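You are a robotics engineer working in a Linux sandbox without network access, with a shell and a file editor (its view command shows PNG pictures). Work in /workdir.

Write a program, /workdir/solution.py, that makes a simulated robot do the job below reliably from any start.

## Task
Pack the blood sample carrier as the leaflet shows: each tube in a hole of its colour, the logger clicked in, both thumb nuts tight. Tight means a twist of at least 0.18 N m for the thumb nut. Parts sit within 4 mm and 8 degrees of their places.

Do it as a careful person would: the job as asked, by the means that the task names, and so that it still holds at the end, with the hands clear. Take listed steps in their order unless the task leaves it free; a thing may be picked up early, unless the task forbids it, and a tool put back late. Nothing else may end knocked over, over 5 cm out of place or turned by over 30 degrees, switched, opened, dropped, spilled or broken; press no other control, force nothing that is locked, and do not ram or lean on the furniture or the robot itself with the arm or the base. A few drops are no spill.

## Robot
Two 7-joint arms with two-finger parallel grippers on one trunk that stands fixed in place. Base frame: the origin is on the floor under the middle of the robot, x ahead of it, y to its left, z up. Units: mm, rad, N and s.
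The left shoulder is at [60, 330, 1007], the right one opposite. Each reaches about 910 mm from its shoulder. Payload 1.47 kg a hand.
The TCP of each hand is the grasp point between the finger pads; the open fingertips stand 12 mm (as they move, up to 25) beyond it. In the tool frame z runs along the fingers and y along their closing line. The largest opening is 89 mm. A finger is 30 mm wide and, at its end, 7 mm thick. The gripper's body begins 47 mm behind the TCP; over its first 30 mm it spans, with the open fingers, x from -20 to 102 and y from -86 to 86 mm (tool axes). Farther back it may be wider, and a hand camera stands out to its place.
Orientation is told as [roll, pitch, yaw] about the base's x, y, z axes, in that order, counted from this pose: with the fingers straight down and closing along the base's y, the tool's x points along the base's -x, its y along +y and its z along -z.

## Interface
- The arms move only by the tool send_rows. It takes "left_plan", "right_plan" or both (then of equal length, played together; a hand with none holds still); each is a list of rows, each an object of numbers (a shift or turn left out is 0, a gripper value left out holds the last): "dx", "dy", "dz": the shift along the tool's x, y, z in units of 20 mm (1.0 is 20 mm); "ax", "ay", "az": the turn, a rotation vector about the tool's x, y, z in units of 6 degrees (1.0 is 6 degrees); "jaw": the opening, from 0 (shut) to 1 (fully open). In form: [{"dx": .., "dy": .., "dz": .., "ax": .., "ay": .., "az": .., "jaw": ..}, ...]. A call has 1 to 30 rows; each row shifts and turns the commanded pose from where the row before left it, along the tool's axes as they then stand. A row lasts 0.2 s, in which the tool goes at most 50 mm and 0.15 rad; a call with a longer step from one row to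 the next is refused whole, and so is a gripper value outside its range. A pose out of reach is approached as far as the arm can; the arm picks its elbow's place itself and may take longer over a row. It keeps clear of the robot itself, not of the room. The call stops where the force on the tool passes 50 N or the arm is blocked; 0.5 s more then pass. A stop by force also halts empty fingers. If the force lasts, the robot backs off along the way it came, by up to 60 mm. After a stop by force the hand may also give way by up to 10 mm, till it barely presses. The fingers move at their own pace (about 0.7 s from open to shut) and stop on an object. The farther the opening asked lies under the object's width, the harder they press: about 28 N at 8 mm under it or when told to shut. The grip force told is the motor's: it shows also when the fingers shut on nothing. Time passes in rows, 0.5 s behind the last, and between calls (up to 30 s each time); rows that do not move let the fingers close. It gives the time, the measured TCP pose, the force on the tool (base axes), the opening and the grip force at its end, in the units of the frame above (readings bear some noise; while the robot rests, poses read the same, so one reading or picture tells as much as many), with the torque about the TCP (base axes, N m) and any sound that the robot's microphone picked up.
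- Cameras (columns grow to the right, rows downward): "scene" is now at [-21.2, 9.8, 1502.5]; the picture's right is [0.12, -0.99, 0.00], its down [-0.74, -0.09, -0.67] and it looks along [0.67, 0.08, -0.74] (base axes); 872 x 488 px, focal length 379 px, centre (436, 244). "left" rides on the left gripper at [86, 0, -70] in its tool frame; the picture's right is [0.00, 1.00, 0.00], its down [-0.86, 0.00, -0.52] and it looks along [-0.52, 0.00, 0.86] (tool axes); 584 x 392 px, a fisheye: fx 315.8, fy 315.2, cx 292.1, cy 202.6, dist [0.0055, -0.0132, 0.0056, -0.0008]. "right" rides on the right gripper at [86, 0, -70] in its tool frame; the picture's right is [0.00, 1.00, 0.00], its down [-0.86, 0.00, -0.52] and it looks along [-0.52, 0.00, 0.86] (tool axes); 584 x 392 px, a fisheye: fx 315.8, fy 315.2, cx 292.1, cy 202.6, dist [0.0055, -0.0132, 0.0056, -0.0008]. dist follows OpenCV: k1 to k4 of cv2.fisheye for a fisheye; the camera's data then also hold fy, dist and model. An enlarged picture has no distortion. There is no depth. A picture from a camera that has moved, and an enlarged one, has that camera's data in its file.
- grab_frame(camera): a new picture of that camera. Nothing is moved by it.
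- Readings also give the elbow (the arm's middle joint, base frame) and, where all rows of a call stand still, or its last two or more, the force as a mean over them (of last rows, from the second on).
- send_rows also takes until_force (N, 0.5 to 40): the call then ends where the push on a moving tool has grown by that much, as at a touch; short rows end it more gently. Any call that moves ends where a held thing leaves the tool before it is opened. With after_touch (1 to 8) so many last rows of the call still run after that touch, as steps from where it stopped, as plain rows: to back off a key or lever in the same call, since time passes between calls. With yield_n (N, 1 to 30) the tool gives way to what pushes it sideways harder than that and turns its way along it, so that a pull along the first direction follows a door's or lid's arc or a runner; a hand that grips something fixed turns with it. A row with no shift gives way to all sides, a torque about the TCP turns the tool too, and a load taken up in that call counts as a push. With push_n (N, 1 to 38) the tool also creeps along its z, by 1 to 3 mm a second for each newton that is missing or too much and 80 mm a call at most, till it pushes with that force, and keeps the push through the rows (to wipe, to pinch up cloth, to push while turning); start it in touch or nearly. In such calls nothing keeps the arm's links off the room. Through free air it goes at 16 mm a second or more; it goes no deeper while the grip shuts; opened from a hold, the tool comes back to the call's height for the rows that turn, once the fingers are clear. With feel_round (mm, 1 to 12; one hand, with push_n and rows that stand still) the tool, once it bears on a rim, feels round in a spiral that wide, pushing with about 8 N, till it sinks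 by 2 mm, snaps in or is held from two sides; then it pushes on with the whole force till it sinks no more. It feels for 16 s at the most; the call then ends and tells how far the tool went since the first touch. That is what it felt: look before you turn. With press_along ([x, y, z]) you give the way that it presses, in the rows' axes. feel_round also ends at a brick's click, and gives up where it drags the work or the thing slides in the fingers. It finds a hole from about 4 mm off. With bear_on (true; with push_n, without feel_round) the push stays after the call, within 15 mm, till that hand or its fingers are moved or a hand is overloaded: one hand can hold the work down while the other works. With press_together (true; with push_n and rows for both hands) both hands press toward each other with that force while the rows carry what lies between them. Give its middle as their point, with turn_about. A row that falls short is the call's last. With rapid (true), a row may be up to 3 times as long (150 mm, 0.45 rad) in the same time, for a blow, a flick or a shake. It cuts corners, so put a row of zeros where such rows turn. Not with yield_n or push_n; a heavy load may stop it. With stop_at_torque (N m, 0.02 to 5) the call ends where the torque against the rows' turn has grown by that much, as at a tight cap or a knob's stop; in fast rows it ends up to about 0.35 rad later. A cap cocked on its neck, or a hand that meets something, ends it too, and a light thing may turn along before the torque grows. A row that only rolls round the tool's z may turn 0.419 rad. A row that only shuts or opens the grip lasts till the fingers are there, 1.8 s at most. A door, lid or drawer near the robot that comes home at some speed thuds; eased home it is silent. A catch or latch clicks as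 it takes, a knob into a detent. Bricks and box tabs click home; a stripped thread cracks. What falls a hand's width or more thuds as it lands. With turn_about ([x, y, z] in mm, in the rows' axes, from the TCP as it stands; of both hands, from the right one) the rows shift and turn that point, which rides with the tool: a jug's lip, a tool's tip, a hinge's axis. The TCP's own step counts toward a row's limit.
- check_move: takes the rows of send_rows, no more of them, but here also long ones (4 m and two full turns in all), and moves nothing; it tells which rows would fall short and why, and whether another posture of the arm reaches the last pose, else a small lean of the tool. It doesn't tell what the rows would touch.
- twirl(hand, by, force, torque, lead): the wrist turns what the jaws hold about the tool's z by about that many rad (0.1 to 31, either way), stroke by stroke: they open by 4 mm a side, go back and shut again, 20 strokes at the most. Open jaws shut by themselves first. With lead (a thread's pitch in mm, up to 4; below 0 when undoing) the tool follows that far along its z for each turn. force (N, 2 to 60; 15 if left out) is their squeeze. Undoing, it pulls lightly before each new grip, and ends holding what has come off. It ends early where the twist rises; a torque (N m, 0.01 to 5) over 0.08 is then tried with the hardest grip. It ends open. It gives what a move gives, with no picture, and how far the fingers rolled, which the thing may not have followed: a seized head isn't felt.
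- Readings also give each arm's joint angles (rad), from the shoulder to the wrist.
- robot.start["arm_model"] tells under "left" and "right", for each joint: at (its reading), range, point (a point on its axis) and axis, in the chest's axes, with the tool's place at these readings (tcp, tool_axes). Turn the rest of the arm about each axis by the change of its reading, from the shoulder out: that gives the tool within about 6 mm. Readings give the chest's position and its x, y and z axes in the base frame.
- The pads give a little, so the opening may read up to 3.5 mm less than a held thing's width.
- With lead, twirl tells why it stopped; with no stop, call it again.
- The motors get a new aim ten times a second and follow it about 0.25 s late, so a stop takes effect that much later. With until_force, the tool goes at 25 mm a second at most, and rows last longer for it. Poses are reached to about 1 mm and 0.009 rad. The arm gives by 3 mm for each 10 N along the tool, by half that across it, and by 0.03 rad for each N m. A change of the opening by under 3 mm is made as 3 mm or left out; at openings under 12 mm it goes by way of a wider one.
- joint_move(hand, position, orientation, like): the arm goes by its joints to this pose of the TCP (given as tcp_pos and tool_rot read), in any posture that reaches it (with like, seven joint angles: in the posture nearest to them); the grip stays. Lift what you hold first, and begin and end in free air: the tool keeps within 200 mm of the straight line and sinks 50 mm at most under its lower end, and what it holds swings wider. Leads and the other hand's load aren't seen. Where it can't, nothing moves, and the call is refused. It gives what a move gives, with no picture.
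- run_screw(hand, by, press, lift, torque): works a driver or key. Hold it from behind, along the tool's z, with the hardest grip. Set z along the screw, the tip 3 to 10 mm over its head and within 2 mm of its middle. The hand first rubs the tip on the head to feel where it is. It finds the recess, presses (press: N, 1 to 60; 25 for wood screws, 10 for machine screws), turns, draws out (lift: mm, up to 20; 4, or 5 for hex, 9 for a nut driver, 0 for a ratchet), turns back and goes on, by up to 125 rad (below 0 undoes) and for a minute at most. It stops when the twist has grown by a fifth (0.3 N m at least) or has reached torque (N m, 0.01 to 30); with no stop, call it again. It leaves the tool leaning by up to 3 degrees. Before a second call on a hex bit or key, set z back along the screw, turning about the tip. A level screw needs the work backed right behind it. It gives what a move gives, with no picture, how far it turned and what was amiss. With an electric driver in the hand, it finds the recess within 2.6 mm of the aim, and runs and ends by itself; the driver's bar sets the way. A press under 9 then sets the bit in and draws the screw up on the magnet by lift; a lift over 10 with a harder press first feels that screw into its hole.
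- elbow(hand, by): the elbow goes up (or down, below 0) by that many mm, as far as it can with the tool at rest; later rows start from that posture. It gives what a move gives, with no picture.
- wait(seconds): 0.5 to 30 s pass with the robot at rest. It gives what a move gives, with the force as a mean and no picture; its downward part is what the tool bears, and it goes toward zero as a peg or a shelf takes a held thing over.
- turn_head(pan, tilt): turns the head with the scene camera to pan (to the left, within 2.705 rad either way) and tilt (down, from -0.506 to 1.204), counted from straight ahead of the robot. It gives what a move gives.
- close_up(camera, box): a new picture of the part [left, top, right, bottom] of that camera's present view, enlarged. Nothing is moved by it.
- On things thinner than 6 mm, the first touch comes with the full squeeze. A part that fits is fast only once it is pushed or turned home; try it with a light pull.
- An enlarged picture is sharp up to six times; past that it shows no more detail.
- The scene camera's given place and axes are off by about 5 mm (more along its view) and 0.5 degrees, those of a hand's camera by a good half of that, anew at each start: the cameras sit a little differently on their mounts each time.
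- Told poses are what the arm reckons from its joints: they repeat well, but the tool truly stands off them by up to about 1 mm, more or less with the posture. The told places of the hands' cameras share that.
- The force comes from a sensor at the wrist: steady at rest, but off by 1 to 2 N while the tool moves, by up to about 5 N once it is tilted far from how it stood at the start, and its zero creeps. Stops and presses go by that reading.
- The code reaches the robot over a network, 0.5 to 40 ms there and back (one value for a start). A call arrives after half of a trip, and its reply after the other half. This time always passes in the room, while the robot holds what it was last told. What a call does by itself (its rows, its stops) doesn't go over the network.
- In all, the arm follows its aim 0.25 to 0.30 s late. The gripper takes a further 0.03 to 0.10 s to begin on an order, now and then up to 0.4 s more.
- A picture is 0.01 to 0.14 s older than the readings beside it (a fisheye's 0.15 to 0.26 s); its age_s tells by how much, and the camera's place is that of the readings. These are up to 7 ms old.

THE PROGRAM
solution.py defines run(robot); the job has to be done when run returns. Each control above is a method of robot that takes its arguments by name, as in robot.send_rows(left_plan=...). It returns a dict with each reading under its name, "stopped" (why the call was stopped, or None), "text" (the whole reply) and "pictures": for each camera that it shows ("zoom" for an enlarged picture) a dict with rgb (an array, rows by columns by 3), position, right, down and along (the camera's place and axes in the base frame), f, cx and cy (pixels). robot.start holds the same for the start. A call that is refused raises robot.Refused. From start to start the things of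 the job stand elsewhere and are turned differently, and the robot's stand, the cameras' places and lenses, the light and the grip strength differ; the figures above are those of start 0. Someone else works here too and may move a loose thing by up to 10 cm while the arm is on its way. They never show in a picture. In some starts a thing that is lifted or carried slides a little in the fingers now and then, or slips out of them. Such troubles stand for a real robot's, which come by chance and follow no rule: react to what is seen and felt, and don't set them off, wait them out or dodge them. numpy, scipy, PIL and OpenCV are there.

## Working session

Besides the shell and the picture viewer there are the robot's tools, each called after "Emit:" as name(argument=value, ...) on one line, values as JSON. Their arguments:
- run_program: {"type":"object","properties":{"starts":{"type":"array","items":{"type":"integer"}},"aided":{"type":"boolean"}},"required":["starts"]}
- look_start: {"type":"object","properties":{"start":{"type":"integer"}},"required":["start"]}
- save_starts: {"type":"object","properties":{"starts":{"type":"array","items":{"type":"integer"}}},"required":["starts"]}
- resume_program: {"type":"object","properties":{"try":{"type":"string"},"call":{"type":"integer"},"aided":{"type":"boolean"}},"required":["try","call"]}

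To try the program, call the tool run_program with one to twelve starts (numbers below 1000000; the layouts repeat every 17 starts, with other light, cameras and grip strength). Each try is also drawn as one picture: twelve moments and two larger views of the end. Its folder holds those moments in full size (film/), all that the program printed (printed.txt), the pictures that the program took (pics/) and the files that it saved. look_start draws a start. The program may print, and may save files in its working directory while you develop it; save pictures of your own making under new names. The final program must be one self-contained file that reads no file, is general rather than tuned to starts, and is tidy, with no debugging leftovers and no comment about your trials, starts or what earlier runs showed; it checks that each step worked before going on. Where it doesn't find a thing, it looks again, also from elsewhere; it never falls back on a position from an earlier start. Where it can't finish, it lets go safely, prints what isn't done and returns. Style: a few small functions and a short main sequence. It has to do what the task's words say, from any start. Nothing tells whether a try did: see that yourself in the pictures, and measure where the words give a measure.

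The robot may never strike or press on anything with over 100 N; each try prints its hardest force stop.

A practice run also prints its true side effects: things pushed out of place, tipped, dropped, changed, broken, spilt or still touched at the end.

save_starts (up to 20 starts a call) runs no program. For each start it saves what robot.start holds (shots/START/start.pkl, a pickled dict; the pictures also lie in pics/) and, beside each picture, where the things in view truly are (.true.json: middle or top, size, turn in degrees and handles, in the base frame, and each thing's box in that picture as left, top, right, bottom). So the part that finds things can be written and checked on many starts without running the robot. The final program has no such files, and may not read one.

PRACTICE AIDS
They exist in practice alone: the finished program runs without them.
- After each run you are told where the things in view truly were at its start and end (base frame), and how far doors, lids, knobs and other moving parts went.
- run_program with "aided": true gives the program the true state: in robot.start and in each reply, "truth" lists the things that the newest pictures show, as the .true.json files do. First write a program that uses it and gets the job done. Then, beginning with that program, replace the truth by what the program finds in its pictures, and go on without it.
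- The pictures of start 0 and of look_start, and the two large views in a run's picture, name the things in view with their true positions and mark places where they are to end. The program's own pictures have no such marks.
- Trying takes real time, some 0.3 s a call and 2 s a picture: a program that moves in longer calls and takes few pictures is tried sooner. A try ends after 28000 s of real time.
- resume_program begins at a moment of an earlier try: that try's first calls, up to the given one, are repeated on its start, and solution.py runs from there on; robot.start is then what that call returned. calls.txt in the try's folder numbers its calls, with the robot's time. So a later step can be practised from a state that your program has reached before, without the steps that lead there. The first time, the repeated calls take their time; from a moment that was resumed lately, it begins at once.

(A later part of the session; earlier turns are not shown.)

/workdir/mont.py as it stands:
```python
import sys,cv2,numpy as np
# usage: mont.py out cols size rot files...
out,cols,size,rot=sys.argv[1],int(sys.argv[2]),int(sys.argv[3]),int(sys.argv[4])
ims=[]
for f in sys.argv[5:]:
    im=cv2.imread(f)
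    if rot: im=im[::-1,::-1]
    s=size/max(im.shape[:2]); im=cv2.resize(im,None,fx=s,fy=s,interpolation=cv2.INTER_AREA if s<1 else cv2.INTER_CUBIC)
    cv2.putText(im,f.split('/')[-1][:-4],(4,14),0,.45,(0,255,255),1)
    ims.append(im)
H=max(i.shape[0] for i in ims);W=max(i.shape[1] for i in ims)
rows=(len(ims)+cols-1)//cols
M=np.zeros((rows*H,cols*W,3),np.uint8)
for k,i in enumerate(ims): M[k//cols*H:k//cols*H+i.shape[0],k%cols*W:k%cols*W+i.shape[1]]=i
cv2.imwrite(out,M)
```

Emit:
run_program(starts=[240,241,242,243,244])

```text
start 240: the program ran to its end; ended at 1310 s after 898 calls; force stops 0; side effects: none; picture: runs/081_start240/film.png
truly, at the start (base frame, mm): sample carrier middle [696.0, 58.0, 803.0], turned 3.0 degrees; white tube rack middle [576.0, 285.0, 761.0], turned -90.0 degrees; carrier lid middle [724.0, -228.0, 796.0], turned -109.0 degrees; purple sample tube middle [663.0, 355.0, 788.0], turned -105.0 degrees; purple sample tube middle [689.0, 306.0, 788.0], turned -105.0 degrees; red sample tube middle [684.0, 432.0, 788.0], turned -55.0 degrees; red sample tube middle [710.0, 384.0, 788.0], turned -55.0 degrees; yellow sample tube middle [652.0, 317.0, 788.0], turned -130.0 degrees; yellow sample tube middle [720.0, 422.0, 788.0], turned -130.0 degrees; green sample tube middle [673.0, 394.0, 788.0], turned -80.0 degrees; green sample tube middle [699.0, 345.0, 788.0], turned -80.0 degrees; cool pack middle [530.0, -28.0, 784.0], turned 107.0 degrees; cool pack middle [573.0, -277.0, 784.0], turned -120.0 degrees; temperature logger middle [675.0, 196.0, 782.0], turned -126.0 degrees; thumb nut middle [548.0, 151.0, 749.0], turned 126.0 degrees; thumb nut middle [547.0, -111.0, 749.0], turned 96.0 degrees
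truly, at the end (base frame, mm): sample carrier middle [696.0, 59.0, 803.0], turned 3.0 degrees; white tube rack middle [697.0, 37.0, 773.0], turned 3.0 degrees; carrier lid middle [696.0, 58.0, 822.0], turned -177.0 degrees; purple sample tube middle [649.0, 49.0, 802.0], turned -165.0 degrees; purple sample tube middle [650.0, 21.0, 802.0], turned 169.0 degrees; red sample tube middle [682.0, 22.0, 802.0], turned -58.0 degrees; red sample tube middle [681.0, 50.0, 802.0], turned -47.0 degrees; yellow sample tube middle [712.0, 51.0, 802.0], turned -126.0 degrees; yellow sample tube middle [714.0, 23.0, 802.0], turned -134.0 degrees; green sample tube middle [746.0, 26.0, 802.0], turned -82.0 degrees; green sample tube middle [745.0, 53.0, 802.0], turned -76.0 degrees; cool pack middle [642.0, 89.0, 796.0], turned 3.0 degrees; cool pack middle [748.0, 95.0, 796.0], turned -177.0 degrees; temperature logger middle [695.0, 93.0, 794.0], turned 3.0 degrees; thumb nut middle [790.0, 63.0, 860.0], turned 124.0 degrees; thumb nut middle [602.0, 54.0, 860.0], turned 82.0 degrees
Trouble (put in a cool pack): stopped in row 5 (left hand): the held thing left the tool; the commanded pose is now the measured one
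Trouble (put in a cool pack): stopped in row 5 (left hand): the held thing left the tool; the commanded pose is now the measured one
Trouble (put on a thumb nut): stopped in row 5 (right hand): the held thing left the tool; the commanded pose is now the measured one
The carrier is packed.

start 241: the program ran to its end; ended at 1119 s after 707 calls; force stops 0; side effects: none; picture: runs/081_start241/film.png
truly, at the start (base frame, mm): sample carrier middle [714.0, 9.0, 803.0], turned -95.0 degrees; white tube rack middle [594.0, 365.0, 761.0], turned 112.0 degrees; carrier lid middle [743.0, -261.0, 796.0], turned -100.0 degrees; purple sample tube middle [703.0, 248.0, 788.0], turned -79.0 degrees; purple sample tube middle [747.0, 216.0, 788.0], turned -79.0 degrees; red sample tube middle [688.0, 327.0, 788.0], turned -29.0 degrees; red sample tube middle [733.0, 294.0, 788.0], turned -29.0 degrees; yellow sample tube middle [710.0, 209.0, 788.0], turned -104.0 degrees; yellow sample tube middle [725.0, 334.0, 788.0], turned -104.0 degrees; green sample tube middle [695.0, 287.0, 788.0], turned -54.0 degrees; green sample tube middle [740.0, 255.0, 788.0], turned -54.0 degrees; cool pack middle [568.0, -166.0, 784.0], turned 115.0 degrees; cool pack middle [586.0, -380.0, 784.0], turned -68.0 degrees; temperature logger middle [636.0, 182.0, 782.0], turned -91.0 degrees; thumb nut middle [595.0, 65.0, 749.0], turned 9.0 degrees; thumb nut middle [585.0, 4.0, 749.0], turned 53.0 degrees
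truly, at the end (base frame, mm): sample carrier middle [713.0, 9.0, 803.0], turned -95.0 degrees; white tube rack middle [691.0, 11.0, 773.0], turned -95.0 degrees; carrier lid middle [714.0, 10.0, 822.0], turned -95.0 degrees; purple sample tube middle [682.0, 61.0, 802.0], turned -53.0 degrees; purple sample tube middle [710.0, 58.0, 802.0], turned -72.0 degrees; red sample tube middle [707.0, 25.0, 802.0], turned -34.0 degrees; red sample tube middle [678.0, 28.0, 802.0], turned -33.0 degrees; yellow sample tube middle [676.0, -4.0, 802.0], turned -114.0 degrees; yellow sample tube middle [703.0, -6.0, 802.0], turned -118.0 degrees; green sample tube middle [701.0, -38.0, 802.0], turned -56.0 degrees; green sample tube middle [673.0, -36.0, 802.0], turned -57.0 degrees; cool pack middle [753.0, 58.0, 796.0], turned 85.0 degrees; cool pack middle [742.0, -47.0, 796.0], turned -95.0 degrees; temperature logger middle [747.0, 6.0, 794.0], turned -95.0 degrees; thumb nut middle [705.0, -85.0, 860.0], turned -34.0 degrees; thumb nut middle [722.0, 102.0, 860.0], turned 75.0 degrees
The carrier is packed.

start 242: the program ran to its end; ended at 1151 s after 759 calls; force stops 0; side effects: none; picture: runs/081_start242/film.png
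truly, at the start (base frame, mm): sample carrier middle [665.0, -26.0, 803.0], turned -84.0 degrees; white tube rack middle [552.0, 216.0, 761.0], turned 82.0 degrees; carrier lid middle [676.0, -331.0, 796.0], turned 95.0 degrees; purple sample tube middle [718.0, 261.0, 788.0], turned -115.0 degrees; purple sample tube middle [736.0, 208.0, 788.0], turned -115.0 degrees; red sample tube middle [752.0, 333.0, 788.0], turned -65.0 degrees; red sample tube middle [769.0, 281.0, 788.0], turned -65.0 degrees; yellow sample tube middle [701.0, 224.0, 788.0], turned -140.0 degrees; yellow sample tube middle [786.0, 317.0, 788.0], turned -140.0 degrees; green sample tube middle [735.0, 297.0, 788.0], turned -90.0 degrees; green sample tube middle [752.0, 244.0, 788.0], turned -90.0 degrees; cool pack middle [543.0, -399.0, 784.0], turned 125.0 degrees; cool pack middle [537.0, -252.0, 784.0], turned -178.0 degrees; temperature logger middle [527.0, 38.0, 782.0], turned -93.0 degrees; thumb nut middle [561.0, -185.0, 749.0], turned -64.0 degrees; thumb nut middle [787.0, 83.0, 749.0], turned -7.0 degrees
truly, at the end (base frame, mm): sample carrier middle [664.0, -26.0, 803.0], turned -84.0 degrees; white tube rack middle [642.0, -29.0, 773.0], turned -84.0 degrees; carrier lid middle [665.0, -25.0, 822.0], turned 96.0 degrees; purple sample tube middle [650.0, 21.0, 802.0], turned -140.0 degrees; purple sample tube middle [623.0, 18.0, 802.0], turned -78.0 degrees; red sample tube middle [626.0, -14.0, 802.0], turned -82.0 degrees; red sample tube middle [654.0, -11.0, 802.0], turned -122.0 degrees; yellow sample tube middle [629.0, -47.0, 802.0], turned -127.0 degrees; yellow sample tube middle [657.0, -43.0, 802.0], turned 140.0 degrees; green sample tube middle [661.0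, -75.0, 802.0], turned -175.0 degrees; green sample tube middle [633.0, -78.0, 802.0], turned -84.0 degrees; cool pack middle [693.0, 31.0, 796.0], turned 96.0 degrees; cool pack middle [704.0, -75.0, 796.0], turned 96.0 degrees; temperature logger middle [698.0, -22.0, 794.0], turned -84.0 degrees; thumb nut middle [654.0, 68.0, 860.0], turned -57.0 degrees; thumb nut middle [674.0, -119.0, 860.0], turned -61.0 degrees
Trouble (put on the lid): stopped in row 3 (right hand): the held thing left the tool; the commanded pose is now the measured one
The carrier is packed.

start 243: the program ran to its end; ended at 1144 s after 719 calls; force stops 0; side effects: none; picture: runs/081_start243/film.png
truly, at the start (base frame, mm): sample carrier middle [710.0, 8.0, 803.0], turned -80.0 degrees; white tube rack middle [550.0, 278.0, 761.0], turned -80.0 degrees; carrier lid middle [685.0, -394.0, 796.0], turned 167.0 degrees; purple sample tube middle [671.0, 251.0, 788.0], turned -88.0 degrees; purple sample tube middle [711.0, 212.0, 788.0], turned -88.0 degrees; red sample tube middle [668.0, 331.0, 788.0], turned -38.0 degrees; red sample tube middle [708.0, 292.0, 788.0], turned -38.0 degrees; yellow sample tube middle [673.0, 211.0, 788.0], turned -113.0 degrees; yellow sample tube middle [706.0, 332.0, 788.0], turned -113.0 degrees; green sample tube middle [670.0, 291.0, 788.0], turned -63.0 degrees; green sample tube middle [709.0, 252.0, 788.0], turned -63.0 degrees; cool pack middle [559.0, -252.0, 784.0], turned 174.0 degrees; cool pack middle [677.0, -223.0, 784.0], turned -150.0 degrees; temperature logger middle [587.0, 110.0, 782.0], turned -102.0 degrees; thumb nut middle [772.0, -167.0, 749.0], turned -155.0 degrees; thumb nut middle [525.0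, 120.0, 749.0], turned -52.0 degrees
truly, at the end (base frame, mm): sample carrier middle [709.0, 8.0, 803.0], turned -80.0 degrees; white tube rack middle [687.0, 4.0, 773.0], turned -80.0 degrees; carrier lid middle [709.0, 7.0, 822.0], turned 100.0 degrees; purple sample tube middle [664.0, 48.0, 802.0], turned -78.0 degrees; purple sample tube middle [692.0, 53.0, 802.0], turned -140.0 degrees; red sample tube middle [698.0, 22.0, 802.0], turned -117.0 degrees; red sample tube middle [670.0, 17.0, 802.0], turned -28.0 degrees; yellow sample tube middle [703.0, -10.0, 802.0], turned 168.0 degrees; yellow sample tube middle [675.0, -15.0, 802.0], turned -103.0 degrees; green sample tube middle [709.0, -42.0, 802.0], turned -145.0 degrees; green sample tube middle [681.0, -46.0, 802.0], turned -120.0 degrees; cool pack middle [752.0, -39.0, 796.0], turned 100.0 degrees; cool pack middle [734.0, 66.0, 796.0], turned -80.0 degrees; temperature logger middle [742.0, 13.0, 794.0], turned -81.0 degrees; thumb nut middle [725.0, -85.0, 860.0], turned 157.0 degrees; thumb nut middle [693.0, 100.0, 860.0], turned -43.0 degrees
The carrier is packed.

start 244: the program ran to its end; ended at 1232 s after 800 calls; force stops 0; side effects: none; picture: runs/081_start244/film.png
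truly, at the start (base frame, mm): sample carrier middle [682.0, 46.0, 803.0], turned -90.0 degrees; white tube rack middle [560.0, 250.0, 761.0], turned -109.0 degrees; carrier lid middle [696.0, -279.0, 796.0], turned 98.0 degrees; purple sample tube middle [698.0, 278.0, 788.0], turned -127.0 degrees; purple sample tube middle [705.0, 223.0, 788.0], turned -127.0 degrees; red sample tube middle [747.0, 342.0, 788.0], turned -77.0 degrees; red sample tube middle [753.0, 287.0, 788.0], turned -77.0 degrees; yellow sample tube middle [674.0, 246.0, 788.0], turned -152.0 degrees; yellow sample tube middle [777.0, 319.0, 788.0], turned -152.0 degrees; green sample tube middle [723.0, 310.0, 788.0], turned -102.0 degrees; green sample tube middle [729.0, 255.0, 788.0], turned -102.0 degrees; cool pack middle [544.0, -175.0, 784.0], turned 120.0 degrees; cool pack middle [806.0, 4.0, 784.0], turned 96.0 degrees; temperature logger middle [519.0, 83.0, 782.0], turned -82.0 degrees; thumb nut middle [570.0, 33.0, 749.0], turned -115.0 degrees; thumb nut middle [779.0, 122.0, 749.0], turned -122.0 degrees
truly, at the end (base frame, mm): sample carrier middle [682.0, 46.0, 803.0], turned -90.0 degrees; white tube rack middle [659.0, 46.0, 773.0], turned -90.0 degrees; carrier lid middle [683.0, 46.0, 822.0], turned 90.0 degrees; purple sample tube middle [646.0, 94.0, 802.0], turned -125.0 degrees; purple sample tube middle [674.0, 94.0, 802.0], turned 173.0 degrees; red sample tube middle [646.0, 63.0, 802.0], turned -72.0 degrees; red sample tube middle [674.0, 62.0, 802.0], turned 177.0 degrees; yellow sample tube middle [645.0, 30.0, 802.0], turned -156.0 degrees; yellow sample tube middle [674.0, 30.0, 802.0], turned 116.0 degrees; green sample tube middle [673.0, -2.0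, 802.0], turned 168.0 degrees; green sample tube middle [645.0, -2.0, 802.0], turned -106.0 degrees; cool pack middle [716.0, 98.0, 796.0], turned 90.0 degrees; cool pack middle [716.0, -7.0, 796.0], turned 90.0 degrees; temperature logger middle [716.0, 45.0, 794.0], turned -91.0 degrees; thumb nut middle [681.0, -48.0, 860.0], turned -172.0 degrees; thumb nut middle [682.0, 140.0, 860.0], turned -126.0 degrees
Trouble (put in the rack): the fingers met something at the rack
The carrier is packed.
```

```bash
cd /workdir && python3 - <<'EOF'
import numpy as np
R={
240:"696 59 3 697 37 3 696 58 -177 649 49 650 21 682 22 681 50 712 51 714 23 746 26 745 53 642 89 3 748 95 -177 695 93 3 790 63 602 54",
241:"713 9 -95 691 11 -95 714 10 -95 682 61 710 58 707 25 678 28 676 -4 703 -6 701 -38 673 -36 753 58 85 742 -47 -95 747 6 -95 705 -85 722 102",
242:"664 -26 -84 642 -29 -84 665 -25 96 650 21 623 18 626 -14 654 -11 629 -47 657 -43 661 -75 633 -78 693 31 96 704 -75 96 698 -22 -84 654 68 674 -119",
243:"709 8 -80 687 4 -80 709 7 100 664 48 692 53 698 22 670 17 703 -10 675 -15 709 -42 681 -46 752 -39 100 734 66 -80 742 13 -81 725 -85 693 100",
244:"682 46 -90 659 46 -90 683 46 90 646 94 674 94 646 63 674 62 645 30 674 30 673 -2 645 -2 716 98 90 716 -7 90 716 45 -91 681 -48 682 140"}
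for s,t in R.items():
    v=list(map(float,t.split())); c=np.array(v[:2]); a=np.radians(v[2]); M=np.array([[np.cos(a),np.sin(a)],[-np.sin(a),np.cos(a)]])
    d=lambda i,seats:min(np.linalg.norm(M@(np.array(v[i:i+2])-c)-q) for q in seats)
    ang=lambda i,m:abs((v[i]-v[2]+m/2)%m-m/2)
    e=[d(3,[(0,-22)]),d(6,[(0,0)])]+[d(9+2*k,[(x,-8),(x,-36)]) for k,x in enumerate((-48,-48,-16,-16,16,16,48,48))]+[d(i,[(-53,34),(53,34)]) for i in (25,28)]+[d(31,[(0,34)])]+[d(i,[(-94,0),(94,0)]) for i in (34,36)]
    print(s,"max offset %.1f mm"%max(e),"max turn",max(ang(5,360),ang(8,180),ang(27,180),ang(30,180),ang(33,360)))
EOF
ls runs/081_start240/pics | grep png | tail -12; python3 mont.py m.png 3 480 0 $(ls runs/081_start240/pics/*.png | tail -6); cmp solution.py final_080.py && echo same
```

```text
240 max offset 1.4 mm max turn 0.0
241 max offset 1.7 mm max turn 0.0
242 max offset 1.6 mm max turn 0.0
243 max offset 1.7 mm max turn 1.0
244 max offset 1.0 mm max turn 1.0
696_zoom.png
699_zoom.png
711_zoom.png
723_zoom.png
729_zoom.png
733_zoom.png
737_zoom.png
740_zoom.png
752_zoom.png
764_zoom.png
769_zoom.png
838_zoom.png
same
```

View /workdir/m.png

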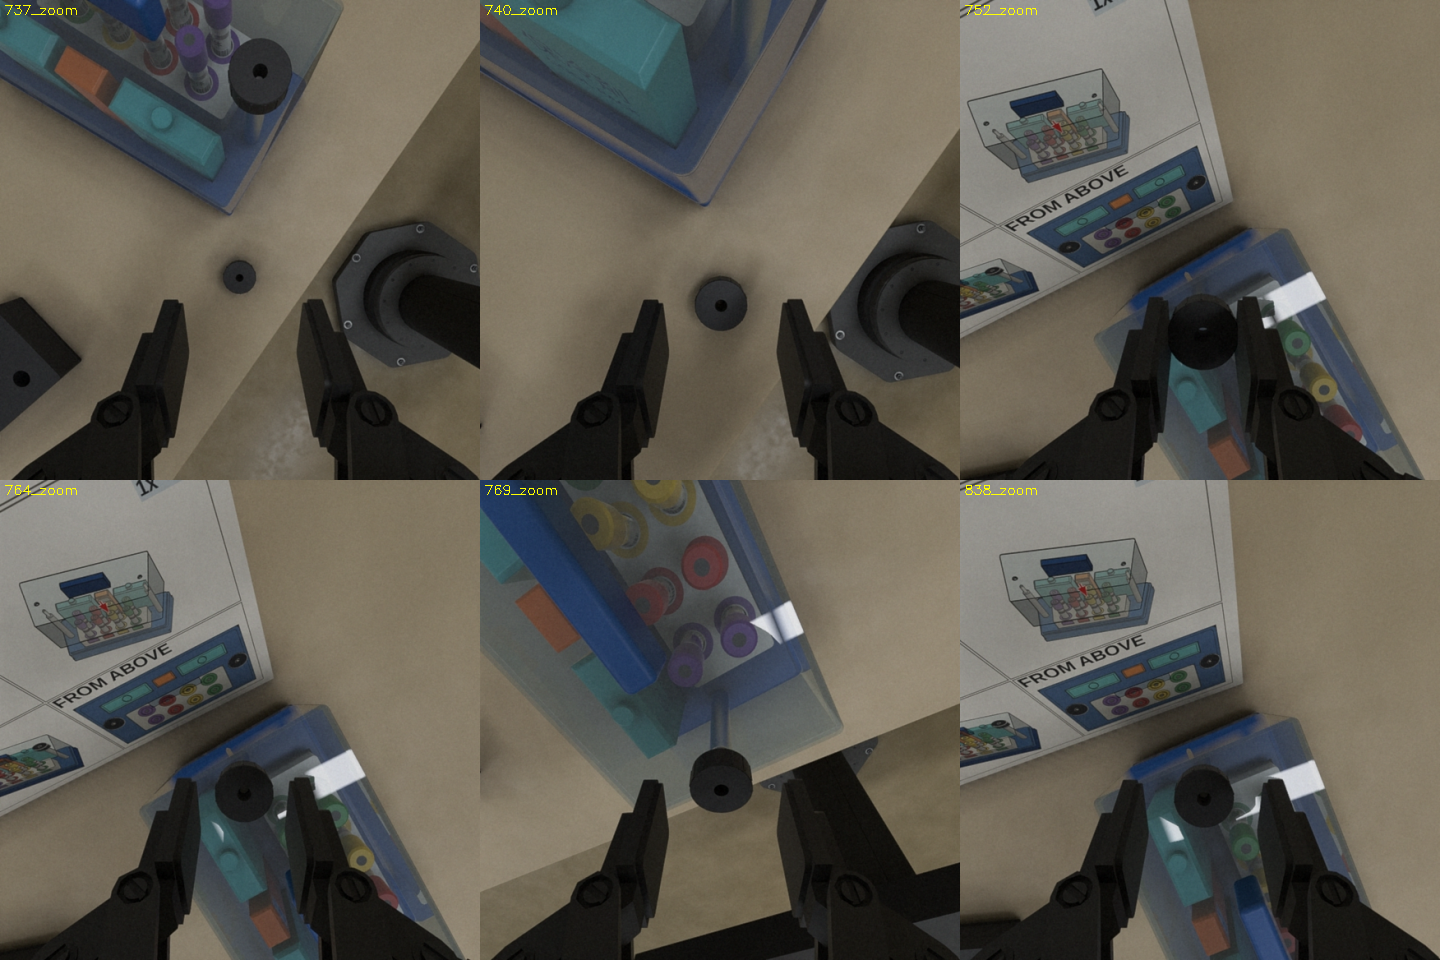

